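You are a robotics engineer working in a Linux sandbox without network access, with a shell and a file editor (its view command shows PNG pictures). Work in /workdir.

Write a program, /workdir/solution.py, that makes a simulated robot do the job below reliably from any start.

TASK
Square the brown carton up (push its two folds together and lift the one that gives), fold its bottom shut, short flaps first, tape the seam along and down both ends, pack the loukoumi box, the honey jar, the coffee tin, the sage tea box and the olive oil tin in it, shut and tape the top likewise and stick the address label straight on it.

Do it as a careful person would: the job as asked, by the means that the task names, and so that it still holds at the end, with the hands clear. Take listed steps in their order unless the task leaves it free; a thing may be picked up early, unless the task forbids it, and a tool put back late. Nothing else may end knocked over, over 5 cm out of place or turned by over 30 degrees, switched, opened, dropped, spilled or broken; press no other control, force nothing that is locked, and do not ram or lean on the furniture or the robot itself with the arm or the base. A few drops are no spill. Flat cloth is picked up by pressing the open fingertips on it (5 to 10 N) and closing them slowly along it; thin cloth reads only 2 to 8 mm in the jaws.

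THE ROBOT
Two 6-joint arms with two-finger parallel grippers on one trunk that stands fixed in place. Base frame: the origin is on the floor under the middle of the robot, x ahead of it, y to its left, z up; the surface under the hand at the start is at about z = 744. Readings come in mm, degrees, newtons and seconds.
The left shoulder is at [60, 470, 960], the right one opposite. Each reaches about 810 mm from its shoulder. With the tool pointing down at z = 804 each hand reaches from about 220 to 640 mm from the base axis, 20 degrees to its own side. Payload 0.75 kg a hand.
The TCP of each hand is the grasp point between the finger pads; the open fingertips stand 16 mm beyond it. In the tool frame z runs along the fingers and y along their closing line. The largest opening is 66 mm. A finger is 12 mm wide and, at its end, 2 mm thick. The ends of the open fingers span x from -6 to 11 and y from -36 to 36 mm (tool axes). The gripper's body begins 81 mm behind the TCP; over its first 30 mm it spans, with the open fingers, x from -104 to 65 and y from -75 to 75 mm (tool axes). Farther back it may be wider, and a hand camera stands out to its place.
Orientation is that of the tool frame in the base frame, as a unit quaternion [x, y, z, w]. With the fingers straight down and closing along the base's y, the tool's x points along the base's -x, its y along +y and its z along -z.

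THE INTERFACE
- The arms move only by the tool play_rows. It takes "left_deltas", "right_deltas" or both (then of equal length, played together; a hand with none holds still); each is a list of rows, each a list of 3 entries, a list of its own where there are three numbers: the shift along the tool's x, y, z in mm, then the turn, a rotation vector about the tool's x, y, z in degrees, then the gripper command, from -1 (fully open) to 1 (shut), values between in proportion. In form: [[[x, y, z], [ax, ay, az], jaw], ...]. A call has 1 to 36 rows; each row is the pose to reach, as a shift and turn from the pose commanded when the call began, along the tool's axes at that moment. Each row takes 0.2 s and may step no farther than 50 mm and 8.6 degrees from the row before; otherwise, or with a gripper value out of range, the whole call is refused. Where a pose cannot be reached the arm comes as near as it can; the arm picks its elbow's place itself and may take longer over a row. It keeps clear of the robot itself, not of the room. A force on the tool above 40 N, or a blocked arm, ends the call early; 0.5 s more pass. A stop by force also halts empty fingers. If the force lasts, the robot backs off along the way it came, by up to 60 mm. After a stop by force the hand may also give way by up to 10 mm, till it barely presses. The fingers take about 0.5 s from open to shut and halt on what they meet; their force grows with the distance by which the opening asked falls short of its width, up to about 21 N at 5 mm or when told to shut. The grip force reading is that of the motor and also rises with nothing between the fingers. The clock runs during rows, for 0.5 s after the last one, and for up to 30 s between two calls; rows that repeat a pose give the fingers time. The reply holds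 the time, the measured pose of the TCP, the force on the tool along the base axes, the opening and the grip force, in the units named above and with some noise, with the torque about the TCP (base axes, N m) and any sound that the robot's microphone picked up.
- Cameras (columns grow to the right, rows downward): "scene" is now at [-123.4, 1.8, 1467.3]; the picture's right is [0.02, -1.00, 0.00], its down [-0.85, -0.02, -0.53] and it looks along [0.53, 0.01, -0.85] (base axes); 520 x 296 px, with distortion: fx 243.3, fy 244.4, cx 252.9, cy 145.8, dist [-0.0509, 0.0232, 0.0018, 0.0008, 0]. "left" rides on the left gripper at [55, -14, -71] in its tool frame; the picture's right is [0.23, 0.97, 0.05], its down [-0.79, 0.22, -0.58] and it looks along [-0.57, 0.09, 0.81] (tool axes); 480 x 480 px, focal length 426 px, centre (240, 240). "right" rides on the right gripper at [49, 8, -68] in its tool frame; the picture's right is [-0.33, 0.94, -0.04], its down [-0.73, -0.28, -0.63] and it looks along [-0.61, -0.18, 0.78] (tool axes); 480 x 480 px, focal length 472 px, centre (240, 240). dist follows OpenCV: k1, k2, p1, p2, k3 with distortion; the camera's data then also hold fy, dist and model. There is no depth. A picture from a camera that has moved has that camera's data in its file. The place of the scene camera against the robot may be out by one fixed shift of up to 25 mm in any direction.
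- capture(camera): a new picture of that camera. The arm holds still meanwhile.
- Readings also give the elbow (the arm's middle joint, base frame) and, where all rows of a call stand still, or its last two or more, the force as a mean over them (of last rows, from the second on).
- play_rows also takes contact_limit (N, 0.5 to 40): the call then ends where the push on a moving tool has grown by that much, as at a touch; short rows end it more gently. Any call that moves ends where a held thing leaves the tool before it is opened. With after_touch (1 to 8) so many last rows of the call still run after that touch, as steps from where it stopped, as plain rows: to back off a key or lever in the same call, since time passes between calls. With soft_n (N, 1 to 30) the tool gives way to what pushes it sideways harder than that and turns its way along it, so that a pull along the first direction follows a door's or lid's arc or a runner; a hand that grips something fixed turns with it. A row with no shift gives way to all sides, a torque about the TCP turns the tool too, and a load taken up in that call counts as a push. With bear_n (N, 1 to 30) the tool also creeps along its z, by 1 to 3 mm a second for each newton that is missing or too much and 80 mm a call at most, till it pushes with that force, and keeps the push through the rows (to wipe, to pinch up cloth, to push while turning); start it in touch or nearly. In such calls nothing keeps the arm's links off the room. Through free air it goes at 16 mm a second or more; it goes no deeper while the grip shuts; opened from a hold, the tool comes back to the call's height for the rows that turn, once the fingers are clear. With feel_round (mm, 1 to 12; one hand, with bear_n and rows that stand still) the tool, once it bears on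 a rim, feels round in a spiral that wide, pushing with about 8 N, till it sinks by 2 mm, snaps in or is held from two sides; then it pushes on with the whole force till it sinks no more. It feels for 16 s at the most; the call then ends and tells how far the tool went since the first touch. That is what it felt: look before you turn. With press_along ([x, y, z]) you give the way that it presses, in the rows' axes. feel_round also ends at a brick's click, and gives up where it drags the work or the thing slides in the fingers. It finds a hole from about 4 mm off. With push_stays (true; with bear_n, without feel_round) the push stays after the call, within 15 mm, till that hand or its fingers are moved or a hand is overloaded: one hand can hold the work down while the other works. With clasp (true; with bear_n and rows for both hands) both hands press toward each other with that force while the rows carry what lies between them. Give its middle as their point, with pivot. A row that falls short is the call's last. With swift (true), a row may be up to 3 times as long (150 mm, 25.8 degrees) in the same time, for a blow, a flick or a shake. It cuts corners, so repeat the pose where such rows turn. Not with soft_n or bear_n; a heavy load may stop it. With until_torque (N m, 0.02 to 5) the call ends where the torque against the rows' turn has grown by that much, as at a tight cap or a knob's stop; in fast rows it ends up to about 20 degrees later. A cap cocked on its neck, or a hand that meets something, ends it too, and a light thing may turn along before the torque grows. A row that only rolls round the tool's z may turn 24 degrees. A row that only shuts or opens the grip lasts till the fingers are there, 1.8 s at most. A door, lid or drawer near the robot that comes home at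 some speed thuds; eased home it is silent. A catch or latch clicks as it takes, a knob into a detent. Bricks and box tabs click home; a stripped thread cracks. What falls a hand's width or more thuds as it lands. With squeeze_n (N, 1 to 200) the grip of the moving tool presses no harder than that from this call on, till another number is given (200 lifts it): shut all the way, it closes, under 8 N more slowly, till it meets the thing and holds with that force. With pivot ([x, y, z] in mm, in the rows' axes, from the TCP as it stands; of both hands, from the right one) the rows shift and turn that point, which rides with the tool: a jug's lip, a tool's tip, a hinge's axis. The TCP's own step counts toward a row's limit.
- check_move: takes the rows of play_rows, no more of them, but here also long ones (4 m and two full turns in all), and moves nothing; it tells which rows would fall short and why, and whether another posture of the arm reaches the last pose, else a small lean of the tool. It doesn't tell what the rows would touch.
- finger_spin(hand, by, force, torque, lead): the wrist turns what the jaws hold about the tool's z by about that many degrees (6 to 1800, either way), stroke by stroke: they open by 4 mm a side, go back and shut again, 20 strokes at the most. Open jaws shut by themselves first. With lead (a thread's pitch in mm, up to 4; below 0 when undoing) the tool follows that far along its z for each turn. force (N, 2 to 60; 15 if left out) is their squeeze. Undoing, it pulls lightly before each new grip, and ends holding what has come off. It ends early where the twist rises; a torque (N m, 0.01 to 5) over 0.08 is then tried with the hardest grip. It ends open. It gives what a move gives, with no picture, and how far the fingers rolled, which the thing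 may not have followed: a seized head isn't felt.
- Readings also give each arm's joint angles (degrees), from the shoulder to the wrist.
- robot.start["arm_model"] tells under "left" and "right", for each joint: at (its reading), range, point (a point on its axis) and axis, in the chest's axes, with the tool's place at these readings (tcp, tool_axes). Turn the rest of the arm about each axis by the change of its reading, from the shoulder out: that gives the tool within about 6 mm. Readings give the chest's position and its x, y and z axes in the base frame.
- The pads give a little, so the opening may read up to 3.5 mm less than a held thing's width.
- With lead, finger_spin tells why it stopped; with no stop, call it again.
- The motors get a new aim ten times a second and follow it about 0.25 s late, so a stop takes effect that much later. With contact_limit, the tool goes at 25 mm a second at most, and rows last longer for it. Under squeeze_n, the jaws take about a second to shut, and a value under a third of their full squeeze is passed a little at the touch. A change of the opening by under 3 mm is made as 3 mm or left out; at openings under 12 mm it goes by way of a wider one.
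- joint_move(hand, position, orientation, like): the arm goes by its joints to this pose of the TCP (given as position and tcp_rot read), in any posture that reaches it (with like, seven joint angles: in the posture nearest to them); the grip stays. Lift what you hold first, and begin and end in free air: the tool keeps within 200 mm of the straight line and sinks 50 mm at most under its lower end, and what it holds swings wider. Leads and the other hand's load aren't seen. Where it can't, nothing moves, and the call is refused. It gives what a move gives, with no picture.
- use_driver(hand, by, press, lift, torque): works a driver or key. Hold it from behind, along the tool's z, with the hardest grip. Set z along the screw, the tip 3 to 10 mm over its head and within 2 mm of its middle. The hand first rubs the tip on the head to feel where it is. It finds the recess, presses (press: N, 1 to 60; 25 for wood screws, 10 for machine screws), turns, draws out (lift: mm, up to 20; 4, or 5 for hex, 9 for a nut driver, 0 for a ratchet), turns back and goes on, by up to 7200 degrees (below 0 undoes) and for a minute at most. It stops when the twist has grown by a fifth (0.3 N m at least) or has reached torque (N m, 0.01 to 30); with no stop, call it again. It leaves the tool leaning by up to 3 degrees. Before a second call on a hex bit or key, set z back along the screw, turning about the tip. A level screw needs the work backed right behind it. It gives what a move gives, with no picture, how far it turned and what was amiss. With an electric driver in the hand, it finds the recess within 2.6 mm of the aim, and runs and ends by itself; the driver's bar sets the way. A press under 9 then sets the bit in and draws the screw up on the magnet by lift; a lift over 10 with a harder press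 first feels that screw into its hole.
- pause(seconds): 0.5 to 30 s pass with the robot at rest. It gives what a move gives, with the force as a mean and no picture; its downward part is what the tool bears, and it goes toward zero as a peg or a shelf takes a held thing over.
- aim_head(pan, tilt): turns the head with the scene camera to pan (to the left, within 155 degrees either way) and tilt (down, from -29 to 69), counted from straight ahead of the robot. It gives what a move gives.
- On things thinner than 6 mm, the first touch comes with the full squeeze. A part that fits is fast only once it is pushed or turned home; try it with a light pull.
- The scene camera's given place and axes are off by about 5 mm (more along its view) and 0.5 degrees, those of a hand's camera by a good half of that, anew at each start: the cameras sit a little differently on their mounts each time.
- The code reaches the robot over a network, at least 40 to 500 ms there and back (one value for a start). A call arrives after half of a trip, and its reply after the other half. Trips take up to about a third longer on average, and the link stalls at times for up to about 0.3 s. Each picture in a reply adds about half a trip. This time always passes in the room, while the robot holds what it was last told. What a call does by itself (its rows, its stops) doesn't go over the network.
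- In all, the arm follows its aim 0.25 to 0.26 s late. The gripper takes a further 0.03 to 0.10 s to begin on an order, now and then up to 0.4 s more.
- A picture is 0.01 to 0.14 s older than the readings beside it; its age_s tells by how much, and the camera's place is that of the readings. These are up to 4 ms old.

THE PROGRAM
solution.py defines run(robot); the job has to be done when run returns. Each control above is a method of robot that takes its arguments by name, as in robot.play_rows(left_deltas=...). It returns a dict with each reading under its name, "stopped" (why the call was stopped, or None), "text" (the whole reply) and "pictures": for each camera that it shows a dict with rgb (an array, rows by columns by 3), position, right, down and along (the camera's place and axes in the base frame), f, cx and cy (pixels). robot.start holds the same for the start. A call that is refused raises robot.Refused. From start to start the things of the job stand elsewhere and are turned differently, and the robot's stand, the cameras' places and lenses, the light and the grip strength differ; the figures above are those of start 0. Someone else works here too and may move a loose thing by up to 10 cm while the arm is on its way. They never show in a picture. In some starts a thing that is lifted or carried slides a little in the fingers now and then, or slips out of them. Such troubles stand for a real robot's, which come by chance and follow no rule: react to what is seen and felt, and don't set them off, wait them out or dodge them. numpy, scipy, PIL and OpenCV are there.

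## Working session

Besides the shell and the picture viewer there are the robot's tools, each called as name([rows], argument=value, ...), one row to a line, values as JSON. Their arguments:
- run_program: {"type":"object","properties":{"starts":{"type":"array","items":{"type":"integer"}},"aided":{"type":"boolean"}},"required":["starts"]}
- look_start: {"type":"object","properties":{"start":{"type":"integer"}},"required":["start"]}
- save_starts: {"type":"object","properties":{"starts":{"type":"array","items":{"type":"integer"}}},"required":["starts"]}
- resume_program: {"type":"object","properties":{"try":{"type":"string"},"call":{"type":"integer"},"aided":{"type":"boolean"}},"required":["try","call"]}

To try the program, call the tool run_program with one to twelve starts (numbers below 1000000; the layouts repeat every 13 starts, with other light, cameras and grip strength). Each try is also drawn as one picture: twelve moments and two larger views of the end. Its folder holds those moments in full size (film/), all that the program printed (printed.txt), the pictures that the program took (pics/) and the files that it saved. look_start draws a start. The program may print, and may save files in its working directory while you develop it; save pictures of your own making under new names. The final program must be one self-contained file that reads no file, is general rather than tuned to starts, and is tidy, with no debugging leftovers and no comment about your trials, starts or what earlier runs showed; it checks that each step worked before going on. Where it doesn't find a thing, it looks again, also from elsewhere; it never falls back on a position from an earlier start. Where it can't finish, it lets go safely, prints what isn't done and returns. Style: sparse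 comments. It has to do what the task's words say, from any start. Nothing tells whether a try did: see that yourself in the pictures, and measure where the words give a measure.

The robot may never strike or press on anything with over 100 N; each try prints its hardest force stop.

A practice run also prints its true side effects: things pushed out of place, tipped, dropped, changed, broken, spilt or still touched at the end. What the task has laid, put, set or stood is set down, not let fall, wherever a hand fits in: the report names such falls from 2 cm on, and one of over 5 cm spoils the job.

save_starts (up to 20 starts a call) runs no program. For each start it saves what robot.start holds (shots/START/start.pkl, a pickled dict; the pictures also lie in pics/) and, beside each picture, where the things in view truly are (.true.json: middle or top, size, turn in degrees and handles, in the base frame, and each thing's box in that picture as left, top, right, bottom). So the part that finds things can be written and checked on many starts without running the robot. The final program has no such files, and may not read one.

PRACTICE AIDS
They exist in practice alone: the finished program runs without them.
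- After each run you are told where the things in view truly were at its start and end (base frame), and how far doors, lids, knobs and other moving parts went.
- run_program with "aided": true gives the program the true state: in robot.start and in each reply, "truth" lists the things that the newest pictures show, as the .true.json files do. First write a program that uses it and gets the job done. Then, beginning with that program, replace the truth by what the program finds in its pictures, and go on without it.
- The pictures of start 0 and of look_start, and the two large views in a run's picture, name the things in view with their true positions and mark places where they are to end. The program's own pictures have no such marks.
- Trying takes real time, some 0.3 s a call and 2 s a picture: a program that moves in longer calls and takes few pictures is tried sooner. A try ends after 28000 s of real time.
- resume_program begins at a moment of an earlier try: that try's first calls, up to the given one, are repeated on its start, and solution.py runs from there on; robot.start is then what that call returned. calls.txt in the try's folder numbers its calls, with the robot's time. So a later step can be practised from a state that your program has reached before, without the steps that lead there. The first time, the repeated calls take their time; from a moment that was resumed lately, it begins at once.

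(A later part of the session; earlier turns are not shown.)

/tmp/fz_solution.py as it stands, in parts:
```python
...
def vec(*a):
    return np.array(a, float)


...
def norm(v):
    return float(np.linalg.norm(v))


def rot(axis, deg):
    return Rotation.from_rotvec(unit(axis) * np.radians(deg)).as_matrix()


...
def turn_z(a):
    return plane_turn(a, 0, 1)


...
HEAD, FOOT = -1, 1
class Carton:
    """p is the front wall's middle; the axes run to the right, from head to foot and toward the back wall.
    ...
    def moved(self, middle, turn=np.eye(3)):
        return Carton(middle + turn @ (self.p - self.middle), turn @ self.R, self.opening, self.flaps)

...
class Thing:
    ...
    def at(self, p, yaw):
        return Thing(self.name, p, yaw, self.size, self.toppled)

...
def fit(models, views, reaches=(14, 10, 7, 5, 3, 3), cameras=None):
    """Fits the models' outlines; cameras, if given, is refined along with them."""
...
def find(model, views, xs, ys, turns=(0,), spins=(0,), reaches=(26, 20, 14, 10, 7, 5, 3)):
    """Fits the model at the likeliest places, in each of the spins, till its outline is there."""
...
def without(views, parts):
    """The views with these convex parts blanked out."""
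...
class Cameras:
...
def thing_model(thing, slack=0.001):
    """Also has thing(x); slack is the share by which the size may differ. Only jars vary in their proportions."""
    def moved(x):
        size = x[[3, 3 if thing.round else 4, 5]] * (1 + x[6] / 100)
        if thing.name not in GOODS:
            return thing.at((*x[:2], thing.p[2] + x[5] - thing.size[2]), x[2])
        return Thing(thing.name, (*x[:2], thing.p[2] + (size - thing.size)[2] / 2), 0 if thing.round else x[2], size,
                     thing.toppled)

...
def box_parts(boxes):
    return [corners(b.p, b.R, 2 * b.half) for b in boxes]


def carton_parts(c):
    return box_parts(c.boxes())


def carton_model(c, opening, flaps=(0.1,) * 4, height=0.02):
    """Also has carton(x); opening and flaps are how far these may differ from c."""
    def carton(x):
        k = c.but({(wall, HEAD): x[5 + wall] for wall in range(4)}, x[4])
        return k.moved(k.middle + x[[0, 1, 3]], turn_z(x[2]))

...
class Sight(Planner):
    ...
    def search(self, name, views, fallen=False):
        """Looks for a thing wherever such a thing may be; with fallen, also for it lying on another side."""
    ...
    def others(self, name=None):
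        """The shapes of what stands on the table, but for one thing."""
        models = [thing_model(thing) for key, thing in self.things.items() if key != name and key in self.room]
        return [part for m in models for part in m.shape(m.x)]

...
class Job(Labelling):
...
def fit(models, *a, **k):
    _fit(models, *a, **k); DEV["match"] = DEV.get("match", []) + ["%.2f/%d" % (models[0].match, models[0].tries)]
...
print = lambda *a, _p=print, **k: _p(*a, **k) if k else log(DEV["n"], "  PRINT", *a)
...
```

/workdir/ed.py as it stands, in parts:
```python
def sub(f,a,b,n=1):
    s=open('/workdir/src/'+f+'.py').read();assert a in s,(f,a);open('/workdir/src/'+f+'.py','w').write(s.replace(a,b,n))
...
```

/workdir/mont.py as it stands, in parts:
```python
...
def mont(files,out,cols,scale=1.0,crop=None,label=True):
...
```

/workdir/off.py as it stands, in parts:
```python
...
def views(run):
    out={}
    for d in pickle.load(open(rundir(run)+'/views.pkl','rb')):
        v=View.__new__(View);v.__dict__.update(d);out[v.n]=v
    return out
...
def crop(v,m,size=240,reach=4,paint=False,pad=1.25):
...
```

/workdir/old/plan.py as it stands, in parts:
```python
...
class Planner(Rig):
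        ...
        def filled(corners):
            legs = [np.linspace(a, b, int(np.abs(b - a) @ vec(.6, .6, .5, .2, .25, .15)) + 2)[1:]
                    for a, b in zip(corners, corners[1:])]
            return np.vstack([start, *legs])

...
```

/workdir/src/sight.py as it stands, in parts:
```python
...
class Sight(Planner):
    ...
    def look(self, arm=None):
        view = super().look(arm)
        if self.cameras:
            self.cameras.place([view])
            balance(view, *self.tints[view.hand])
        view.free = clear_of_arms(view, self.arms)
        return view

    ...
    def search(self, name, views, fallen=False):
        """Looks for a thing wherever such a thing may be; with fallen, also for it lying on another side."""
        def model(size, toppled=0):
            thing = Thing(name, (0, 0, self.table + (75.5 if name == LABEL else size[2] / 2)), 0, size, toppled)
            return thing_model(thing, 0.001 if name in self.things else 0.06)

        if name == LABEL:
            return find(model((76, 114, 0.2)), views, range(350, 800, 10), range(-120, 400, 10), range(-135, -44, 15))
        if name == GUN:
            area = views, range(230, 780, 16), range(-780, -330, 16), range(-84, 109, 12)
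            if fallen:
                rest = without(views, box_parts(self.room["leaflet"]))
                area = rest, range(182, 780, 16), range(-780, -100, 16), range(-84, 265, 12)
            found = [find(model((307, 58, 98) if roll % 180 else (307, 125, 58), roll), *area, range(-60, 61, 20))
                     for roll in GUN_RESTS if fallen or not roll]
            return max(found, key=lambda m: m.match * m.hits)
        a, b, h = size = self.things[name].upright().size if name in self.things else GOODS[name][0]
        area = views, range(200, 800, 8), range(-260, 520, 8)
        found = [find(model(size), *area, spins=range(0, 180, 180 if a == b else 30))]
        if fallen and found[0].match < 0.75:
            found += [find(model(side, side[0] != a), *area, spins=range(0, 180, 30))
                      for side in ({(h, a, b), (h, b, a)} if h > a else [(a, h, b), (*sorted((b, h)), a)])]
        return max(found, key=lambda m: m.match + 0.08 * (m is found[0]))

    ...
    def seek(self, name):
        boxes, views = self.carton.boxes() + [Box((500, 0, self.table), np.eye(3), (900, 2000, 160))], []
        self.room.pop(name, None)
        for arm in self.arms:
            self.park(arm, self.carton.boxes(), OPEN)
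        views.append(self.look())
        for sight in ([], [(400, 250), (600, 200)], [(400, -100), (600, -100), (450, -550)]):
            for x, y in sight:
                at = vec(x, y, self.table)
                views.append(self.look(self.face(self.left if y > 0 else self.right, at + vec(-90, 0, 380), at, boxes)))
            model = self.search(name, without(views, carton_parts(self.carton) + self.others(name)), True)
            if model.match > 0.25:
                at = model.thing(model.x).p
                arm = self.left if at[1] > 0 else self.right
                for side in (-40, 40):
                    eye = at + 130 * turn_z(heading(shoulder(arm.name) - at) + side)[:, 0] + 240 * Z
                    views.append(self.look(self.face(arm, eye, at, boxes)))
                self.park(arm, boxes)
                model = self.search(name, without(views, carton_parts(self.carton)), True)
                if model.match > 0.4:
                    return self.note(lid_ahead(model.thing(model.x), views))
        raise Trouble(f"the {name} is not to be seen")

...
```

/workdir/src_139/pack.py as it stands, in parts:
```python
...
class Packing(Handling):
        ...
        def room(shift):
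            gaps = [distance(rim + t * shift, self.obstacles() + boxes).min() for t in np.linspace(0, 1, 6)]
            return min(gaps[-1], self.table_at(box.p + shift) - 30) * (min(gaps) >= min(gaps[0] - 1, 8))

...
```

```bash
cd /workdir && cat > t7.py <<'E'
from off import *
d,vs,o=pickle.load(open('t6.pkl','rb'));g=Job.__new__(Job);vars(g).update(d)
for v in vs.values(): v.maps={}
c=Carton(vec(0,0,0),turn_z(-94)@rot(X,-90),90,{(w,e):90*(e==FOOT) for w in range(4) for e in (HEAD,FOOT)});c=c.moved(vec(480,-223,g.table+52.5))
span=range(-140,141,14);m=find(carton_model(c,0.1),[vs[340],vs[334],vs[336]],span,span,range(-30,31,10));g.carton=m.carton(m.x);print(m.match,g.carton.middle-o,g.carton.yaw)
del g.room['loukoumi box']
N='honey jar';ims=[]
for n in (316,317,321,340,341,342):
    m=thing_model(g.things[N]);m.spread[:3]=8;w=without([vs[n]],carton_parts(g.carton));fit([m],w,(12,8,5));print(n,m.match,m.tries,m.x-m.mean,filled(w[0],m))
    ims+=[crop(w[0],m,240,pad=2),crop(w[0],m,240,paint=True,pad=2)]
mont([i for i in ims if i is not None],'v/a.png',6,1)
m=g.search(N,without([vs[342]],carton_parts(g.carton)+g.others(N)),True);t=m.thing(m.x);print(m.match,m.tries,t.p,t.toppled)
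m=g.search(N,without([vs[342]],carton_parts(g.carton)+g.others(N)+box_parts(g.room['leaflet'])),True);t=m.thing(m.x);print(m.match,m.tries,t.p,t.toppled)
E
python3 t7.py; cat src/motion.py src/plan.py
```

```text
0.6848591549295775 [ 482.9 -222.9  794.6] -87.15736327805836
316 0.42424242424242425 30 [-2.2 -0.5  0.  -0.   0.  -0.  -0. ] 0.5190970238218916
317 0.3939393939393939 30 [-2.2 -0.6  0.  -0.   0.  -0.  -0. ] 0.5153378425760472
321 0.8333333333333334 69 [-0.7 -1.7  0.   0.   0.   0.   0. ] 0.8354489494079359
340 0.36363636363636365 30 [-1.  -0.2  0.  -0.   0.  -0.  -0. ] 0.5368116032725145
341 0.42424242424242425 30 [-0.8 -0.2  0.  -0.   0.  -0.  -0. ] 0.5366826117793216
342 0.3939393939393939 30 [-1.3 -0.5  0.  -0.   0.  -0.  -0. ] 0.5396274631306276
0.5517241379310345 26 [721.5  -2.  771.2] True
0.3939393939393939 30 [487.1  50.3 775. ] 0


# ---------------------------------------------------------------- motion

class Trouble(Exception):
    """A step did not work."""


def expect(holds, otherwise):
    if not holds:
        raise Trouble(otherwise)


SAG = vec(0, .17, .09, .75, .48, 1.5)          # degrees per N m of the arm's own weight
GIVE = vec(.7, .25, .2, .9, .7, 2.5)           # degrees per N m of outer load
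RUB = vec(.12, .31, .39, .25, .25, .25)        # degrees by which a joint trails
RUB_LOAD = vec(0, .065, .03, 0, 0, 0)
OPEN, SHUT, TIP = -1.0, 1.0, 16.0
DOWN = frame(-Z, x=-X)
NO_PUSH = np.zeros(3)


def jaw_for(width):
    return float(np.clip(1 - width / 33.0, -1, 1))


class Way:
    """A waypoint: the TCP's true pose, the jaw command and the force to exert there."""

    def __init__(self, p, R, jaw=None, push=NO_PUSH):
        self.p, self.R, self.jaw, self.push = np.asarray(p, float), R, jaw, np.asarray(push, float)


def tip_at(point, R, jaw=None, push=NO_PUSH):
    return Way(point - TIP * R[:, 2], R, jaw, push)


class Arm:
    adrift = False  # DEV
    def __init__(self, name, start):
        self.name, self.side = name, SIDE[name]
        self.trim = np.zeros(len(SPREAD))
        self.read(start)
        camera, (p, R) = View(start["pictures"][name]), self.told
        self.mount = R.T @ (camera.p - p), R.T @ camera.R
        self.aim, self.aim_q = Way(self.p, self.R, OPEN), self.q.copy()
        self.sent, self.adrift, self.gripped = self.told, True, False
        self.trail, self.bias, self.rub = np.zeros(6), np.zeros(6), RUB.copy()
        self.load, self.load_at, self.push_at, self.held = 0.0, np.zeros(3), np.zeros(3), []

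    def read(self, reply):
        n = self.name
        q = np.delete(reply[n + "_joint angles"], 2)
        _, _, p, R = chain(n, q)
        self.told = vec(*reply[n + "_position"]), Rotation.from_quat(reply[n + "_tcp_rot"]).as_matrix()
        self.q = q + joint_step(n, q, np.r_[self.told[0] - p, logm(self.told[1] @ R.T)])
        self.true_q = self.q + joint_error(self.trim, own_weight(n, self.q))
        _, _, p, self.R = chain(n, self.true_q)
        self.p = p + self.trim[6:9]
        self.force, self.width = vec(*reply[n + "_ft_force"]), reply[n + "_grip_width"]

    @property
    def tip(self):
        return self.p + TIP * self.R[:, 2]

    def solve(self, p, R, near=None, slack=1.0):
        """The posture for this pose that is nearest to near, if it is within the limits."""
        qs = postures(self.name, p - self.trim[6:9], R)
        if near is not None:
            qs = sorted(qs, key=lambda q: np.abs(wrap(q - near)).sum())[:1]
        qs = [q for q in qs if margin(q - self.trim[:6]) >= slack]
        return qs[0] if qs else None

    def learn(self, share):
        """Makes up from now on for a share of what the joints have just missed their aim by."""
        gap = np.r_[self.aim.p - self.p, logm(self.aim.R @ self.R.T)]
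        miss = np.clip(joint_step(self.name, self.q, gap), -1.2, 1.2)
        self.bias = np.clip(self.bias + share / 2 * miss, -1.2, 1.2)
        self.rub = np.clip(self.rub + share / 2 * miss * self.trail, 0, 1.5)

    def command(self, q, way, trail):
        """The pose to ask for so that the soft joints come to rest at q."""
        weight = own_weight(self.name, q)
        outer = torques(self.name, q, way.p + way.R @ self.load_at, -self.load * Z)
        outer -= torques(self.name, q, way.p + way.R @ self.push_at, way.push)
        asked = q - joint_error(self.trim, weight) - SAG * weight - GIVE * outer + self.bias
        asked += (self.rub + RUB_LOAD * np.abs(weight + outer)) * trail
        return chain(self.name, np.clip(asked, LIMITS[:, 0] + 0.3, LIMITS[:, 1] - 0.3))[2:]


def stop_of(reply):
    return reply["stopped"] or next((key for key in reply if "out of reach" in key), None)


class Rig:
    def __init__(self, robot):
        self.robot = robot
        self.left, self.right = Arm("left", robot.start), Arm("right", robot.start)
        self.arms = (self.left, self.right)

    def call(self, name, **args):
        try:
            reply = getattr(self.robot, name)(**args)
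        except self.robot.Refused as why:
            raise Trouble(f"{name} was refused: {why}")
        for arm in self.arms if "left_position" in reply else ():
            arm.read(reply)
            if stop_of(reply):
                arm.sent, arm.adrift = arm.told, True
        return reply

    def jump(self, arm, p, R, q=None):
        """Goes by the joints, through free air."""
        q = arm.solve(p, R) if q is None else q
        if q is None:
            raise Trouble(f"a place is out of the {arm.name} hand's reach")
        way = Way(p, R, arm.aim.jaw)
        trail = np.clip(arm.trail + (q - arm.aim_q) / 0.15, -1, 1)
        self.send(arm, (way, q, trail, arm.command(q, way, trail)))

    def send(self, arm, row):
        _, q, _, (p, R) = row
        reply = self.call("joint_move", hand=arm.name, position=p.tolist(), like=np.insert(q, 2, 0).tolist(),
                          orientation=Rotation.from_matrix(R).as_quat().tolist())
        if not stop_of(reply):
            arm.aim, arm.aim_q, arm.trail, arm.sent, arm.adrift = *row, False
        self.check(reply, [arm])

    def resume(self, arm):
        """A stop leaves the commanded pose known only roughly, till a move by the joints sets it."""
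        if arm.adrift:
            with suppress(Trouble):
                self.jump(arm, arm.aim.p, arm.aim.R, arm.aim_q)

    def check(self, reply, arms):
        if stop_of(reply):
            for arm in arms:
                arm.aim, arm.aim_q = Way(arm.p, arm.R, arm.aim.jaw), arm.true_q
            raise Trouble(f"a move ended early ({stop_of(reply).split(';')[0]})")

    def move(self, arm, *ways, **how):
        self.move_both({arm: ways}, **how)

    def move_both(self, paths, step=25.0, turn=6.0, free=False, **options):
        """Straight lines through the waypoints, which the hands reach together; free: they end touching nothing."""
        for arm in paths:
            self.resume(arm)
        rows = {arm: [(arm.aim, arm.aim_q, arm.trail, arm.sent)] for arm in paths}
        for k in range(max(map(len, paths.values()))):
            legs = {arm: (rows[arm][-1][0], ways[min(k, len(ways) - 1)]) for arm, ways in paths.items()}
            n = max(max(norm(b.p - a.p) / step, norm(logm(a.R.T @ b.R)) / turn, norm(b.push - a.push) / 3, 1)
                    for a, b in legs.values())
            n = int(np.ceil(n - 1e-6))
            for arm, (a, b) in legs.items():
                spin = logm(a.R.T @ b.R)
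                for t in np.arange(1, n + 1) / n:
                    way = Way(a.p + t * (b.p - a.p), a.R @ expm(t * spin), a.jaw if b.jaw is None else b.jaw,
                              a.push + t * (b.push - a.push))
                    _, before, trail, _ = rows[arm][-1]
                    q = arm.solve(way.p, way.R, before)
                    if q is None or np.abs(q - before).max() > 45:
                        raise Trouble(f"a place is out of the {arm.name} hand's reach")
                    trail = np.clip(trail + (q - before) / 0.15, -1, 1)
                    rows[arm].append((way, q, trail, arm.command(q, way, trail)))
        self.play(rows, options)
        for arm in paths if free else ():
            arm.learn(0.85)

    def play(self, rows, options):
        k = 1
        while k < len(next(iter(rows.values()))):
            steps = [(r, r[k][3][0] - r[k - 1][3][0], logm(r[k - 1][3][1].T @ r[k][3][1])) for r in rows.values()]
            if all(norm(shift) < 48 and norm(turn) < 8.3 for _, shift, turn in steps):
                k += 1
                continue
            for r, shift, turn in steps:
                p, R = r[k - 1][3]
                r.insert(k, (*r[k][:3], (p + shift / 2, R @ expm(turn / 2))))
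        total, first = len(next(iter(rows.values()))), 1
        while first < total:
            end = first + 1
            while end < min(total, first + 36) and all(
                    norm(logm(arm.sent[1].T @ r[end][3][1])) < 150 for arm, r in rows.items()):
                end += 1
            deltas = {}
            for arm, r in rows.items():
                p0, R0 = arm.sent
                deltas[arm.name + "_deltas"] = [[(R0.T @ (p - p0)).tolist(), logm(R0.T @ R).tolist(), way.jaw]
                                                for way, _, _, (p, R) in r[first:end]]
            resting = {arm: (arm.aim, arm.aim_q, arm.trail, arm.sent) for arm in self.arms if not arm.adrift}
            reply = self.call("play_rows", **deltas, **options)
            gave = re.search(r"row (\d+).*held thing left", reply["stopped"] or "")
            if gave and not any(arm.gripped for arm in rows):
                # A flap that gives way between the fingers ends the call like a lost load.
                end = min(end, first + int(gave[1]))
                for arm, row in {**resting, **{arm: r[end - 1] for arm, r in rows.items()}}.items():
                    self.send(arm, row)
            else:
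                for arm, r in rows.items():
                    arm.aim, arm.aim_q, arm.trail, sent = r[end - 1]
                    arm.sent = arm.told if stop_of(reply) else sent
                self.check(reply, rows)
            first = end

    def jaws(self, arm, jaw, rows=3, **options):
        arm.gripped = False
        self.move(arm, *[Way(arm.aim.p, arm.aim.R, jaw, arm.aim.push)] * rows, **options)

    def grasp(self, arm, name, width, slack, squeeze=200):
        self.jaws(arm, SHUT, 7, squeeze_n=squeeze)
        expect(abs(arm.width - width) < slack, f"missed the {name}")
        arm.gripped = True

    def look(self, arm=None):
        camera = arm.name if arm else "scene"
        return View(self.call("capture", camera=camera)["pictures"][camera], arm)


# ---------------------------------------------------------------- planning

class Box:
    def __init__(self, p, R, size, touch=0.0):
        """touch: how far up from their tips the fingers may meet it."""
        self.p, self.R, self.half, self.touch = np.asarray(p, float), R, np.asarray(size, float) / 2, touch

    def rim(self):
        return self.p + (grid((-1, -.5, 0, .5, 1), (-1, 0, 1), [0]) * self.half) @ self.R.T


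def touched(boxes, depth=15.0):
    return [Box(b.p, b.R, 2 * b.half, depth) for b in boxes]


def distance(p, boxes):
    beyond = np.array([np.abs((p - b.p) @ b.R) - b.half for b in boxes])
    return (np.linalg.norm(np.maximum(beyond, 0), axis=-1) + np.minimum(beyond.max(-1), 0)).min(0)


PLATFORM = Box((-150, 0, 730), np.eye(3), (670, 1470, 266))    # with the margin that the robot keeps from it
STRIDE = vec(.6, .6, .5, .2, .25, .15)                          # checks for each degree that a joint turns
FINGER_LEVELS = vec(1, 8, 16, 25, 36, 48, 61, 78)
PALM = [(x, y, -86, 14) for x in (-10, 10) for y in (-62, -38, -13, 13, 38, 62)] + \
       [(x, y, z, 17) for x, z in ((-91, -112), (-72, -120)) for y in (-9, 9)] + \
       [(-48, 0, -125, 14), (-10, 0, -116, 32), (0, 0, -155, 36), (0, 0, -200, 30)]


def hand_balls(arm, width):
    """Balls that fill the hand and its load: tool-frame centre, radius and distance from the fingertips."""
    balls = []
    for h in FINGER_LEVELS:
        r, wide = min(1 + 0.15 * h, 10), 22 if h > 70 else 6 + 0.35 * h
        balls += [(2 + x * (wide - r), y * (width / 2 + 0.1 * min(h, 61) + r), TIP - h, r, h)
                  for x in (-1, 1) for y in (-1, 1)]
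    lens = arm.mount[0] - 11 * arm.mount[1][:, 2]
    rest = PALM + [(*lens, 15), (lens[0] - 20, lens[1], -86, 8)] + list(arm.held)
    return np.array(balls + [(*b, 999) for b in rest])


def arm_balls(arm, q, width):
    balls = hand_balls(arm, width)
    elbow, wrist, p, R = chain(arm.name, q)
    t = np.linspace(0.12, 1, 8)[:, None]
    elbow, wrist = elbow[..., None, :], wrist[..., None, :]
    centres = np.concatenate([p[..., None, :] + balls[:, :3] @ np.swapaxes(R, -1, -2), wrist + t * (elbow - wrist),
                              elbow + t[:6:2] * (shoulder(arm.name) - elbow)], -2)
    return centres + arm.trim[6:9], np.r_[balls[:, 3], [30] * 7, [45] * 4], np.r_[balls[:, 4], [999] * 11]


def leaning(tilt, toward, roll=0):
    """Tool axes: fingers tilted from straight down toward a heading, camera below them when not rolled."""
    return turn_z(toward) @ turn_y(180 - tilt) @ turn_z(roll)


def back(way, by, up=0.0, jaw=None):
    return Way(way.p - by * way.R[:, 2] + up * Z, way.R, jaw)


class Planner(Rig):
    leeway, lenience, whim, mishaps = 6.0, 0.0, 0.0, ()

    def __init__(self, robot):
        super().__init__(robot)
        self.table, self.room = None, {}
        self.random = np.random.default_rng(0)

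    def other(self, arm):
        return self.left if arm is self.right else self.right

    def obstacles(self):
        return sum(self.room.values(), [PLATFORM])

    def clearance(self, arm, q, boxes=(), width=None, mate=None):
        """The least gap between the arm at the postures q and the room, these boxes and the other arm."""
        (c, as_read), r, level = arm_balls(arm, np.array([q, q - arm.trim[:6]]), arm.width if width is None else width)
        c, as_read = np.float32([c, as_read - arm.trim[6:9]])    # the robot avoids its body by its readings
        gap = (c[..., 2] - r - self.table)[..., level > 30].min(-1)
        for centres, b in [(as_read, PLATFORM), *product([c], [*self.obstacles(), *boxes])]:
            d = np.abs((centres - b.p.astype(np.float32)) @ b.R.astype(np.float32)) - b.half.astype(np.float32)
            out = np.maximum(d, 0)
            d = np.sqrt(np.einsum("...i,...i", out, out)) - r
            gap = np.minimum(gap, d[..., level > b.touch].min(-1))
        if mate is not False:
            other = self.other(arm)
            mate_q, mate_width = mate or (other.aim_q, other.width)
            k, s, _ = arm_balls(other, mate_q, mate_width)
            c, r, k, s = c[..., 8:, :], r[8:], k[..., 8:, :].astype(np.float32), s[8:]
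            d = (c * c).sum(-1)[..., None] + (k * k).sum(-1)[..., None, :] - 2 * c @ np.swapaxes(k, -1, -2)
            gap = np.minimum(gap, ((np.sqrt(np.abs(d)) - s).min(-1) - r).min(-1) - 12)
        return gap

    def choose(self, arm, options, boxes=(), width=None, costs=0.0, room=15.0, least=2.0, mate=None, here=False):
        """The best of several paths of equal length, and its postures.

        boxes may hold one list for each waypoint; with here, the path goes on from the arm's present posture."""
        expect(options, f"there is no place for the {arm.name} hand")
        p, R = np.array([[w.p for w in o] for o in options]), np.array([[w.R for w in o] for o in options])
        q = postures(arm.name, p - arm.trim[6:9], R)
        run = np.concatenate([np.broadcast_to(arm.aim_q, q[:, :, :1].shape), q], 2)
        steps = np.abs(np.diff(run, axis=2)).max(-1)
        slack, bent, elbow = margin(q - arm.trim[:6]).min(-1), np.abs(q[..., 4]).min(-1), q[..., 2].min(-1)
        score = 0.5 * np.minimum(slack - 10, 0) + 0.3 * np.minimum(bent - 25, 0) + 0.3 * np.minimum(elbow - 50, 0)
        score -= costs + 0.01 * steps.sum(-1) + 0.01 * np.abs(q[..., 3]).max(-1)
        score -= self.whim * self.random.exponential(size=len(options))
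        score[(slack < 2.5) | (bent < 8) | (steps[..., 0 if here else 1:].max(-1, initial=0) > 75)] = -np.inf
        order = np.argsort(-score, axis=None)
        score, q = score.ravel(), q.reshape(-1, *q.shape[2:])
        order, best, nearest = order[np.isfinite(score[order])], (-np.inf, None), -np.inf
        for first in range(0, len(order), 40):
            batch = order[first:first + 40]
            if score[batch[0]] <= best[0]:
                break
            if len(boxes) and isinstance(boxes[0], list):
                mates = [mate and (np.atleast_2d(mate[0])[min(k, len(np.atleast_2d(mate[0])) - 1)], mate[1])
                         for k in range(len(boxes))]
                gap = np.min([self.clearance(arm, q[batch, k], b, width, mates[k]) for k, b in enumerate(boxes)], 0)
            else:
                gap = self.clearance(arm, q[batch], boxes, width, mate).min(-1)
            total = np.where(gap >= least - self.lenience, score[batch] + np.minimum(gap - room, 0), -np.inf)
            nearest = max(nearest, gap.max())
            if total.max() > best[0]:
                best = total.max(), batch[total.argmax()], gap[total.argmax()]
        if best[1] is None:
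            raise Trouble(f"there is no room for the {arm.name} hand ({nearest:.0f} mm)")
        self.rating = best[0], best[2]
        return options[best[1] % len(options)], q[best[1]]

    def route(self, arm, goal, boxes, width):
        """Postures that lead to the goal without a collision."""
        ends = np.array([arm.aim_q, goal])
        gaps = self.clearance(arm, ends, boxes, width)

        def advance(a, b, room):
            """The last free posture on the straight way from a to b."""
            path = np.linspace(a, b, int(np.abs(b - a) @ STRIDE) + 2)
            need = np.minimum(room, (gaps - 2 + room / 20 * np.abs(path[:, None] - ends) @ STRIDE).min(1))
            twist = np.cumsum(np.abs(path[:, 4]) < 10) * abs(path[1, 3] - path[0, 3])
            for k in range(0, len(path), 40):
                bad = (self.clearance(arm, path[k:k + 40], boxes, width) < need[k:k + 40]) | (twist[k:k + 40] > 18)
                if bad.any():
                    return path[max(k + bad.argmax() - 4, 0)]
            return b

        def shortened(path, room):
            path = [path[0], *[q for a, b in zip(path, path[1:]) for q in np.linspace(a, b, 4)[1:]]]
            kept = [0]
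            while kept[-1] < len(path) - 1:
                kept.append(next((k for k in range(len(path) - 1, kept[-1] + 1, -1)
                                  if advance(path[kept[-1]], path[k], room) is path[k]), kept[-1] + 1))
            return [path[k] for k in kept]

        for room, patience in ((25.0, 60), (14.0, 100), (6.0, 2000)):
            if advance(arm.aim_q, goal, room) is goal:
                return list(ends)
            trees = [[ends[0]]], [[ends[1]]]
            for n in range(patience):
                share = np.clip(self.random.random() + 0.25 * self.random.normal(size=6), 0, 1)
                detour = self.random.normal((-6, -18, 0, 0, 0, 0), (15, 15, 18, 25, 30, 25))
                aim = ends[0] + (goal - ends[0]) * share + min(0.4 + n / 30, 1.6) * detour
                aim = np.clip(aim, LIMITS[:, 0] + 8, LIMITS[:, 1] - 8)
                for tree in trees[::1 if n % 2 else -1]:
                    branch = min(tree, key=lambda b: norm((b[-1] - aim) * STRIDE))
                    aim = advance(branch[-1], aim, room)
                    tree.append(branch + [aim])
                if trees[0][-1][-1] is trees[1][-1][-1]:
                    return shortened(shortened(trees[1][-1] + trees[0][-1][-2::-1], room)[::-1], room)
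        raise Trouble(f"there is no free way for the {arm.name} arm")

    def travel(self, arm, goal, boxes=(), jaw=None, pace=1.0):
        """Goes to a posture by the joints, around what is in the way."""
        self.resume(arm)
        jaw = arm.aim.jaw if jaw is None else jaw
        corners = self.route(arm, goal, boxes, max(arm.width, 33 * (1 - jaw)))
        rows = [(arm.aim, arm.aim_q, arm.trail, arm.sent)]
        for a, b in zip(corners, corners[1:]):
            _, _, p, R = chain(arm.name, np.linspace(a, b, 21))
            turn = max(norm(logm(u.T @ v)) for u, v in zip(R, R[1:]))
            shift = np.linalg.norm(np.diff(p, axis=0), axis=1).max()
            n = max(20 * shift / 35, 20 * turn / 5.8, np.abs(b - a).max() / 9)
            for q in np.linspace(a, b, int(n / pace) + 2)[1:]:
                _, _, p, R = chain(arm.name, q)
                way = Way(p + arm.trim[6:9], R, jaw)
                trail = np.clip(rows[-1][2] + (q - rows[-1][1]) / 0.15, -1, 1)
                rows.append((way, q, trail, arm.command(q, way, trail)))
        self.play({arm: rows}, {})
        if np.abs(arm.true_q - goal).max() > 30 or norm(arm.p - arm.aim.p) > 8 or norm(logm(arm.R.T @ arm.aim.R)) > 2.5:
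            self.jump(arm, arm.aim.p, arm.aim.R, goal)
        arm.learn(0.5)

    def approach(self, arm, options, boxes=(), jaw=None, least=2.0, **how):
        """Chooses a path, if need be one that grazes something, and goes to its beginning; gives the rest of it."""
        width = None if jaw is None else 33 * (1 - jaw)
        try:
            ways, q = self.choose(arm, options, boxes, width, least=least, **how)
        except Trouble:
            ways, q = self.choose(arm, options, boxes, width, least=least - self.leeway, **how)
        self.travel(arm, q[0], boxes[0] if len(boxes) and isinstance(boxes[0], list) else boxes, jaw)
        return ways[1:]

    def withdraw(self, arm, boxes):
        """Backs the hand straight out of whatever it is in."""
        paths, aim = [], arm.aim
        for rise, swerve in [(90, 0), *product((66, 45, 20, 0, -9), (0, 30, -30))]:
            out = sind(rise) * Z - cosd(rise) * turn_z(swerve) @ aim.R[:, 2]
            ways, gaps = [], [self.clearance(arm, arm.aim_q, boxes)]
            while gaps[-1] < 25 and len(ways) < 16:
                way = Way(aim.p + 14 * len(gaps) * out, aim.R)
                q = arm.solve(way.p, way.R, arm.aim_q, 2)
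                if q is None:
                    break
                ways.append(way)
                gaps.append(self.clearance(arm, q, boxes))
            paths.append((sum(np.minimum(gaps, 3) - 3) + min(gaps[-1], 25) - abs(swerve) / 3, ways))
        self.move(arm, *max(paths, key=lambda path: path[0])[1], step=10)

    def start_both(self, plans, boxes, jaw):
        """Brings both hands to the beginnings of their paths; gives the rest of these."""
        for arm, (_, q) in plans.items():
            if self.clearance(arm, q[0]) < min(15, self.clearance(arm, q[0], mate=False)) and arm is self.left:
                self.park(self.right, boxes)
            self.travel(arm, q[0], boxes, jaw)
        return {arm: ways[1:] for arm, (ways, _) in plans.items()}

    def park(self, arm, boxes=(), jaw=None):
        home = Way(vec(330, 480 * arm.side, 1040), DOWN)
        if norm(arm.aim.p - home.p) > 1:
            self.approach(arm, [[home]], boxes, jaw)

    def face(self, arm, eye, target, boxes=()):
        """Points the hand's camera at the target from about this place."""
        options, costs = [], []
        inward = unit((shoulder(arm.name) - eye) * [1, 1, 0])
        for shift in (0, 40, 80, 130, 200):
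            for rise in (0, 50, -50):
                at = eye + shift * inward + rise * Z
                for roll in range(0, 360, 20):
                    R = frame(target - at, x=vec(.3, .9, .1)) @ turn_z(roll) @ arm.mount[1].T
                    options.append([Way(at - R @ arm.mount[0], R)])
                    costs.append(0.15 * (shift + abs(rise)))
        self.approach(arm, options, boxes, None if arm.held else OPEN, costs=np.array(costs), room=35, least=15)
        return arm
```

View /workdir/v/a.png

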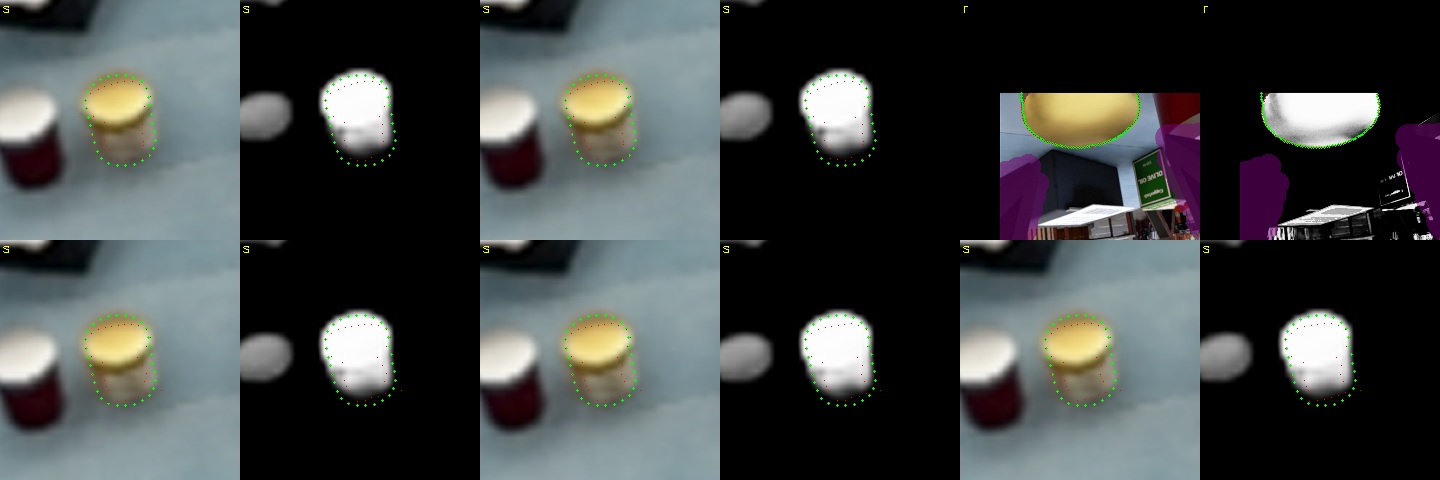

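```bash
cd /workdir && cat > /tmp/p.py <<'E'
from ed import *
sub('sight','''                rest = without(views, box_parts(self.room["leaflet"]))
                area = rest, range(182''','''                area = views, range(182''')
sub('sight','''        views.append(self.look())
        for sight in (''','''        views.append(self.look())
        known = carton_parts(self.carton) + self.others(name) + box_parts(self.room["leaflet"])
        for sight in (''')
sub('sight','''without(views, carton_parts(self.carton) + self.others(name)), True)''','''without(views, known), True)''')
sub('sight','''                model = self.search(name, without(views, carton_parts(self.carton)), True)
                if model.match > 0.4:
''','''                model = self.search(name, without(views, known), True)
                if model.match > 0.4 and norm(model.x[:2] - at[:2]) < 60 + model.x[3] / 2:
''')
E
PYTHONPATH=. python3 /tmp/p.py; grep -n "def seek" -A 26 src/sight.py; for d in runs/1[2-5]*; do if [ -f $d/views.pkl ] && grep -q "slipped\|held thing" $d/printed.txt; then echo $d $(grep -c "Once more" $d/printed.txt) $(ls $d | grep -c states); fi; done; grep -H "slipped\|held thing" runs/1{24,25,38,39,47,48,51}*/printed.txt | cut -c1-170; sed -n 80,140p off.py; cat src/dev.py | sed -n 1,178p
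```

```text
275:    def seek(self, name):
276-        boxes, views = self.carton.boxes() + [Box((500, 0, self.table), np.eye(3), (900, 2000, 160))], []
277-        self.room.pop(name, None)
278-        for arm in self.arms:
279-            self.park(arm, self.carton.boxes(), OPEN)
280-        views.append(self.look())
281-        known = carton_parts(self.carton) + self.others(name) + box_parts(self.room["leaflet"])
282-        for sight in ([], [(400, 250), (600, 200)], [(400, -100), (600, -100), (450, -550)]):
283-            for x, y in sight:
284-                at = vec(x, y, self.table)
285-                views.append(self.look(self.face(self.left if y > 0 else self.right, at + vec(-90, 0, 380), at, boxes)))
286-            model = self.search(name, without(views, known), True)
287-            if model.match > 0.25:
288-                at = model.thing(model.x).p
289-                arm = self.left if at[1] > 0 else self.right
290-                for side in (-40, 40):
291-                    eye = at + 130 * turn_z(heading(shoulder(arm.name) - at) + side)[:, 0] + 240 * Z
292-                    views.append(self.look(self.face(arm, eye, at, boxes)))
293-                self.park(arm, boxes)
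294-                model = self.search(name, without(views, known), True)
295-                if model.match > 0.4 and norm(model.x[:2] - at[:2]) < 60 + model.x[3] / 2:
296-                    return self.note(lid_ahead(model.thing(model.x), views))
297-        raise Trouble(f"the {name} is not to be seen")
298-
299-    def confirm(self, arm, thing, slack=12):
300-        """By how much the thing lies off its noted place, as the hand above it sees it."""
301-        model = thing_model(thing)
runs/125_start202/printed.txt:Once more, as a move ended early (stopped in row 8 (right hand): the held thing left the tool).
runs/125_start205/printed.txt:Once more, as a move ended early (stopped in row 13 (right hand): the held thing left the tool).
runs/138_start217/printed.txt:Once more, as a move ended early (stopped in row 19 (left hand): the held thing left the tool).
runs/147_start238/printed.txt:Once more, as a move ended early (stopped in row 11 (right hand): the held thing left the tool).
runs/147_start238/printed.txt:Once more, as a move ended early (stopped in row 6 (left hand): the held thing left the tool).
runs/147_start241/printed.txt:Once more, as a move ended early (stopped in row 5 (right hand): the held thing left the tool).
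runs/147_start241/printed.txt:Once more, as the coffee tin has slipped out.
runs/147_start241/printed.txt:Once more, as a move ended early (stopped in row 8 (right hand): the held thing left the tool).
runs/148_start244/printed.txt:Once more, as a move ended early (stopped in row 9 (right hand): the held thing left the tool).
runs/151_start254/printed.txt:Once more, as a move ended early (stopped in row 11 (right hand): the held thing left the tool).
runs/151_start257/printed.txt:Once more, as a move ended early (stopped in row 7 (left hand): the held thing left the tool).
    WHY.clear()
    try: f();return 'ok'
    except Trouble as e: return ' / '.join(ff2(max([w for w in WHY if w[0]==h],key=lambda w:w[2])) for h in 'lr' if any(w[0]==h for w in WHY)) or str(e)
def ff2(w): return ' '.join(map(str,w))
def state(d,n=None):
    d=f'/tmp/dry{d}' if isinstance(d,int) else rundir(d);S=pickle.load(open(d+'/states.pkl','rb'));g=Job.__new__(Job);v,DEV['off']=pickle.loads(S[max(S) if n is None else n]);vars(g).update(v);return g
def seen(run,n=10**6):
    S=[s for s in pickle.load(open(rundir(run)+'/seen.pkl','rb')) if s[1]<n][-1]
    g=Job.__new__(Job);d,DEV['off']=pickle.loads(S[2]);vars(g).update(d);return g
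Job.debug=Job.spy=lambda *a:None


import pickle, json, os, time, traceback, glob
np.set_printoptions(precision=1, suppress=True, linewidth=190)
LOG = open("log.txt", "w")
REC, VIEWS, TRUTH, STATES, SEEN = [], [], {}, {}, []
DEV = dict(n=0, moved=0, off=None, t0=time.time())
DRY = os.getcwd().startswith("/tmp/dry")
def log(*a): print(*a, file=LOG, flush=True)
def ff(a): return " ".join("%.0f" % k for k in np.atleast_1d(a)).replace("-0", "0")
_call, _look, _check = Rig.call, Sight.look, Rig.check
def dev_call(self, name, **kw):
    DEV["n"] += 1
    r = _call(self, name, **kw)
    for t in r.get("truth", []) if name == "capture" else []:
        TRUTH[t["name"]] = dict(t, n=DEV["n"])
    if name != "capture":
        DEV["moved"] = DEV["n"]
        REC.append(dict(n=DEV["n"], f=name, kw=kw, r={k: v for k, v in r.items() if k not in ("truth", "text")}))
        if r.get("stopped") or r.get("heard"): log(DEV["n"], "  !!", r.get("stopped") or "", r.get("heard") or "")
    return r
def dev_check(self, reply, arms):
    for a in arms:
        log(DEV["n"], a.name[0], "p", a.p.round(), "e", a.p - a.aim.p, logm(a.R @ a.aim.R.T), "q", a.q.round(), "F", a.force.round(), "w", a.width)
        REC[-1][a.name] = dict(q=a.q, true_q=a.true_q, aim_q=a.aim_q, sent=a.sent, p=a.p, R=a.R, aim=(a.aim.p, a.aim.R, a.aim.push), trail=a.trail)
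    _check(self, reply, arms)
def fresh(): return {k: t for k, t in TRUTH.items() if t["n"] >= DEV["moved"]}
def dev_look(self, arm=None):
    v = _look(self, arm)
    v.n, v.truth = DEV["n"], fresh()
    VIEWS.append(dict(vars(v), tones=None, maps={}))
    log(DEV["n"], "pic", arm.name if arm else "scene")
    return v
Rig.call, Sight.look, Rig.check = dev_call, dev_look, dev_check
NAMES = dict(front=FRONT, right=RIGHT, back=BACK, left=LEFT)
def true_carton(guess, truth=None):
    pts, flaps, opening = {}, {}, None
    for k, t in (truth or fresh()).items():
        w = k.split()
        if w[1:2] != ["carton"] or w[-1] == "inside": continue
        key = FRONT if len(w) == 2 else NAMES[w[2]] if w[3] == "wall" else (NAMES[w[2]], HEAD if w[3] == "bottom" else FOOT)
        pts[key] = mine(t["centre"])
        if isinstance(key, tuple): flaps[key] = t["now"]
        elif key: opening = 180 - t["now"] if key == BACK else t["now"]
    if len(pts) < 3 or opening is None: return None
    B = Carton(np.zeros(3), np.eye(3), opening).but(flaps).boards()
    m, w = np.array([B[k].p for k in pts]), np.array(list(pts.values()))
    R = Rotation.align_vectors(w - w.mean(0), m - m.mean(0))[0].as_matrix()
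    c = Carton(w.mean(0) - R @ m.mean(0), R, opening, {k: flaps.get(k, np.nan) for k in guess.flaps})
    return max([c, c.half_turned(), c.upended(), c.upended().half_turned()], key=lambda k: np.trace(k.R.T @ guess.R))
def mine(p):
    return vec(*p) if DEV["off"] is None else DEV["off"][0] @ p + DEV["off"][1]
def tell(c):
    if c is None: return "-"
    return f"({ff(c.middle)}) y{c.yaw:.0f} t{np.degrees(np.arccos(min(1, abs(c.R[2]).max()))):.0f} o{c.opening:.0f} H[{ff([c.flaps[w,HEAD] for w in range(4)])}]"
def diff(c, t):
    if t is None: return ""
    return f"({ff(c.middle - t.middle)}) y{c.yaw - t.yaw:.1f} o{c.opening - t.opening:.0f} H[{ff([c.flaps[w,HEAD] - t.flaps[w,HEAD] for w in range(4)])}]"
_fit = fit
def fit(models, *a, **k):
    _fit(models, *a, **k); DEV["match"] = DEV.get("match", []) + ["%.2f/%d" % (models[0].match, models[0].tries)]
def state(g): return pickle.dumps(({k: v for k, v in vars(g).items() if k != "robot"} | dict(sights=[]), DEV["off"]))
def real(g): return not isinstance(g, Rehearsal)
def wrapped(cls, name, after=None, keep=False):
    old = getattr(cls, name)
    def new(g, *a, **k):
        if not real(g): return old(g, *a, **k)
        n = DEV["n"]
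        if keep:
            STATES.setdefault(n, state(g)); log(f"== {n} {name} {' '.join(x if isinstance(x, str) else ff(x) for x in a if isinstance(x, (str, int, float, np.ndarray)))} {time.time() - DEV['t0']:.0f}s")
        else: SEEN.append((name, n, state(g), pickle.dumps(a))); DEV["match"] = []
        r = None
        try:
            r = old(g, *a, **k); return r
        except Trouble as e:
            DEV.get("last") is e or log(DEV["n"], "  TROUBLE", name, e); DEV["last"] = e; raise
        finally:
            if after: after(g, r, *a)
    setattr(cls, name, new)
def ms(): m = DEV["match"]; return " ".join(m[:1] + sorted(m[1:])[-1:])
def after_survey(g, r):
    k = [k for k in g.things if k in TRUTH]
    if len(k) > 2:
        m, w = np.array([TRUTH[n]["centre"] for n in k]), np.array([g.things[n].p for n in k])
        R = turn_z(logm(Rotation.align_vectors((w - w.mean(0)) * [1, 1, 0], (m - m.mean(0)) * [1, 1, 0])[0].as_matrix())[2])
        DEV["off"] = R, w.mean(0) - R @ m.mean(0); log("   found", len(k), "off", ff((w - m).mean(0)), "worst", ff(np.abs(w - m @ R.T - DEV["off"][1]).max(0)), "C", diff(g.carton, true_carton(g.carton, TRUTH)))
def after_carton(g, r, *a): log("   C", DEV["n"], tell(g.carton), ms(), "err", diff(g.carton, true_carton(g.carton)))
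def after_thing(g, r, name):
    t = fresh().get(name); log("   T", DEV["n"], name, r and ff(r.p), r and r.toppled and "toppled %s y%.0f" % (ff(r.size), r.yaw) or "", ms(), t and r and "err " + ff(r.p - mine(t["centre"])) + " tilt %s" % t["tilt"])
def after_confirm(g, r, arm, th, *a):
    t = fresh().get(th.name); log("   conf", DEV["n"], r is not None and ff(r), ms(), t and "true " + ff(mine(t["centre"]) - th.p))
def true_roller(g):
    t = fresh().get(GUN)
    if not t: return None
    R = g.right; c, h = R.R.T @ (mine(t['centre']) - R.p), R.R.T @ (mine(t['handles'][0]) - R.p)
    u = unit((c - h) * [1, 0, 1]); G = np.column_stack([u, Y, np.cross(u, Y)])
    return h - G @ vec(-96, -16.5, 29) + G @ ROLLER
def after_gun(g, r):
    t = true_roller(g); log("   G", DEV["n"], ff(g.gun[0] + g.gun[1] @ ROLLER), ms(), t is not None and "true " + ff(t))
def spy(g):
    if DRY or not TRUTH or not SPY: return
    g.look(); k = true_carton(g.carton); s = tell(k); t = fresh().get(GUN)
    if g.gun and k and t:
        cc, h = mine(t['centre']), mine(t['handles'][0]); a, n = k.R[:, 0], k.R[:, 2]
        r = rot(n, -18.3) @ unit(cc - h) * 236.5 + h - k.middle - 64.5 * Z; u = rot(n, -10) @ unit(cc - h)
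        s += ' roller s %.0f z %.0f o %.0f lean %.0f' % (r @ a, r[2], r @ n, np.degrees(np.arctan2(-u @ a, -u[2])))
    elif k: s += " tips " + " | ".join(ff((a.tip - k.middle) @ k.R) for a in g.arms)
    log("   spy", DEV["n"], s, "F", ff(g.left.force), "|", ff(g.right.force))
def inside(g, *a):
    if not DRY and TRUTH: g.look()
    c = true_carton(g.carton) or g.carton
    log("   in", *[f"{k[:3]}({ff(((mine(t['centre']) - c.middle) @ c.R)[[0, 2]])}) y{wrap(t['yaw'] - c.yaw, 180):.0f} t{t['tilt']:.0f} z{t['foot_top_z'][0] - g.table:.0f}" for k, t in fresh().items() if k in GOODS and norm(t["centre"] - c.middle) < 150])
Job.spy, SPY, Job.debug = spy, True, lambda g, *a: real(g) and log("   dbg", *[x if isinstance(x, str) else ff(x) for x in a])
if DRY:
    expect = lambda h, w: h or w.startswith(("missed", "the ")) or (_ for _ in ()).throw(Trouble(w))
    for k in ("see_carton", "see_thing", "see_gun", "confirm", "check_carton", "check_thing"): setattr(Sight, k, getattr(Rehearsal, k))
    Taping.check_strip = Rehearsal.check_strip; Labelling.see_label = Rehearsal.see_label; Sight.find_carton = Rehearsal.see_carton
    def dry_survey(g):
        seed = os.environ.get("FUZZ")
        if not seed: vars(g).update(pickle.load(open(f"/workdir/cal/g{os.environ['ST']}.pkl", "rb")))
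        else:
            r = np.random.default_rng(int(seed)); F = open("/workdir/cal/fuzz.txt").read().split(); f = F[int(seed) % len(F)]
            v = pickle.loads(pickle.load(open(f, "rb"))[61])[0]; w = pickle.loads(pickle.load(open(r.choice(F), "rb"))[61])[0]
            vars(g).update(v, left=w["left"], right=w["right"], arms=w["arms"])
            name = r.choice([*GOODS, *GOODS, GUN]); t = g.things[name]; del g.room[name]
            for _ in range(200):
                p = t.p + r.uniform(70, 100) * turn_z(r.uniform(0, 360))[:, 0]
                if min(g.room_at(p), distance(p, g.carton.boxes())) > min(t.size[0], 220) / 2 + 15: break
            else: p = t.p
            g.note(t.at(p, t.yaw + r.uniform(-20, 20) * (not t.round))); log("FUZZ", f.split("/")[-2], name, ff(t.p[:2]), "to", ff(p[:2]))
            for a in g.arms: g.robot.put(a.name, *a.sent, np.insert(a.q, 2, 0).tolist())
        for a in g.arms:
            if a.sent is None: a.read(g.robot.start); a.adrift, a.sent = True, a.told
        [g.park(a) for a in g.arms]
    Sight.survey = dry_survey
else:
    for k, f in dict(see_carton=after_carton, find_carton=after_carton, see_thing=after_thing, confirm=after_confirm, see_gun=after_gun).items(): wrapped(Sight, k, f)
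for k, f in dict(survey=after_survey, drag=None, unfold=None, lock=None, stand_up=None, lay_over=None, slide=None, pack=inside, bring_near=None, stand_again=None, draw_out=None, push_out=None, fold_left_flap=None,
                 fold_flaps=None, square_up=None, at_best_spot=None, shut=None, tape_other_end=None, fill=None, address=None, lay_strip=None, take_label=None, lay_label=None, seek=None, let_go=None).items(): wrapped(Job, k, f, True)
_choose, _travel = Planner.choose, Planner.travel
def dev_choose(self, arm, options, *a, **k):
    w, q = _choose(self, arm, options, *a, **k); z = w[-1].R[:, 2]
    if real(self): DEV[tuple(q[0])] = ("   chose", arm.name[0], options.index(w), "of", len(options), "score %.1f gap %.1f" % self.rating, "tilt %.0f toward %.0f" % (np.degrees(np.arccos(min(1, -z[2]))), heading(z)), q[-1].round())
    return w, q
def dev_travel(self, arm, goal, *a, **k):
    if tuple(goal) in DEV: log(*DEV.pop(tuple(goal)))
    _travel(self, arm, goal, *a, **k)
Planner.choose, Planner.travel = dev_choose, dev_travel
_play = Rig.play
def dev_play(self, rows, options):
    n = DEV.get("slow")
    if not n or sys._getframe(1).f_code.co_name == "travel": return _play(self, rows, options)
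    for k in range(0, len(next(iter(rows.values()))) - 1, n):
        _play(self, {a: r[k:k + n + 1] for a, r in rows.items()}, options); spy(self)
        for a in DEV.get("cams", ""): self.look(self.left if a == "l" else self.right)
Rig.play = dev_play
import sys, types
for _k in (Arm, Way, Box, Carton, Thing, Cameras):
    _k.__module__ = "off"; setattr(sys.modules.setdefault("off", types.ModuleType("off")), _k.__name__, _k)
def restore(robot, run, call):
    d = glob.glob(f"/workdir/runs/{run}")[0]; g = Job.__new__(Job); g.gun_home = None
    STATES.update({k: v for k, v in pickle.load(open(d + "/states.pkl", "rb")).items() if k <= call})
    v, DEV["off"] = pickle.loads(STATES[call]); vars(g).update(v, robot=robot); DEV["n"] = DEV["moved"] = call
    for a in g.arms:
        if DRY: robot.put(a.name, *a.sent, np.insert(a.q, 2, 0).tolist())
        else: a.read(robot.start)
        if a.sent is None: a.adrift, a.sent = True, a.told
    if "tints" not in v: g.tints = {h: (b, np.zeros(3, np.float32)) for h, b in g.blue.items()}
    TRUTH["x"] = dict(n=-1)
    return g
print = lambda *a, _p=print, **k: _p(*a, **k) if k else log(DEV["n"], "  PRINT", *a)
def run(robot):
    try:
        g = main(robot)
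        STATES[DEV["n"]] = state(g); log(f"== {DEV['n']} end {time.time() - DEV['t0']:.0f}s")
    except Exception:
        e = traceback.format_exc().split("\n"); log("FAIL " + " > ".join(k for k in (l.split(" in ")[-1] for l in e if l.startswith("  File")) if k not in "run main <lambda> new at_best_spot dev_play dev_check move_both <genexpr> dev_choose dev_travel".split()), e[-2])
    for k, v in dict(rec=REC, views=VIEWS, states=STATES, seen=SEEN).items(): pickle.dump(v, open(k + ".pkl", "wb"))grep: runs/139*/printed.txt: No such file or directory
```

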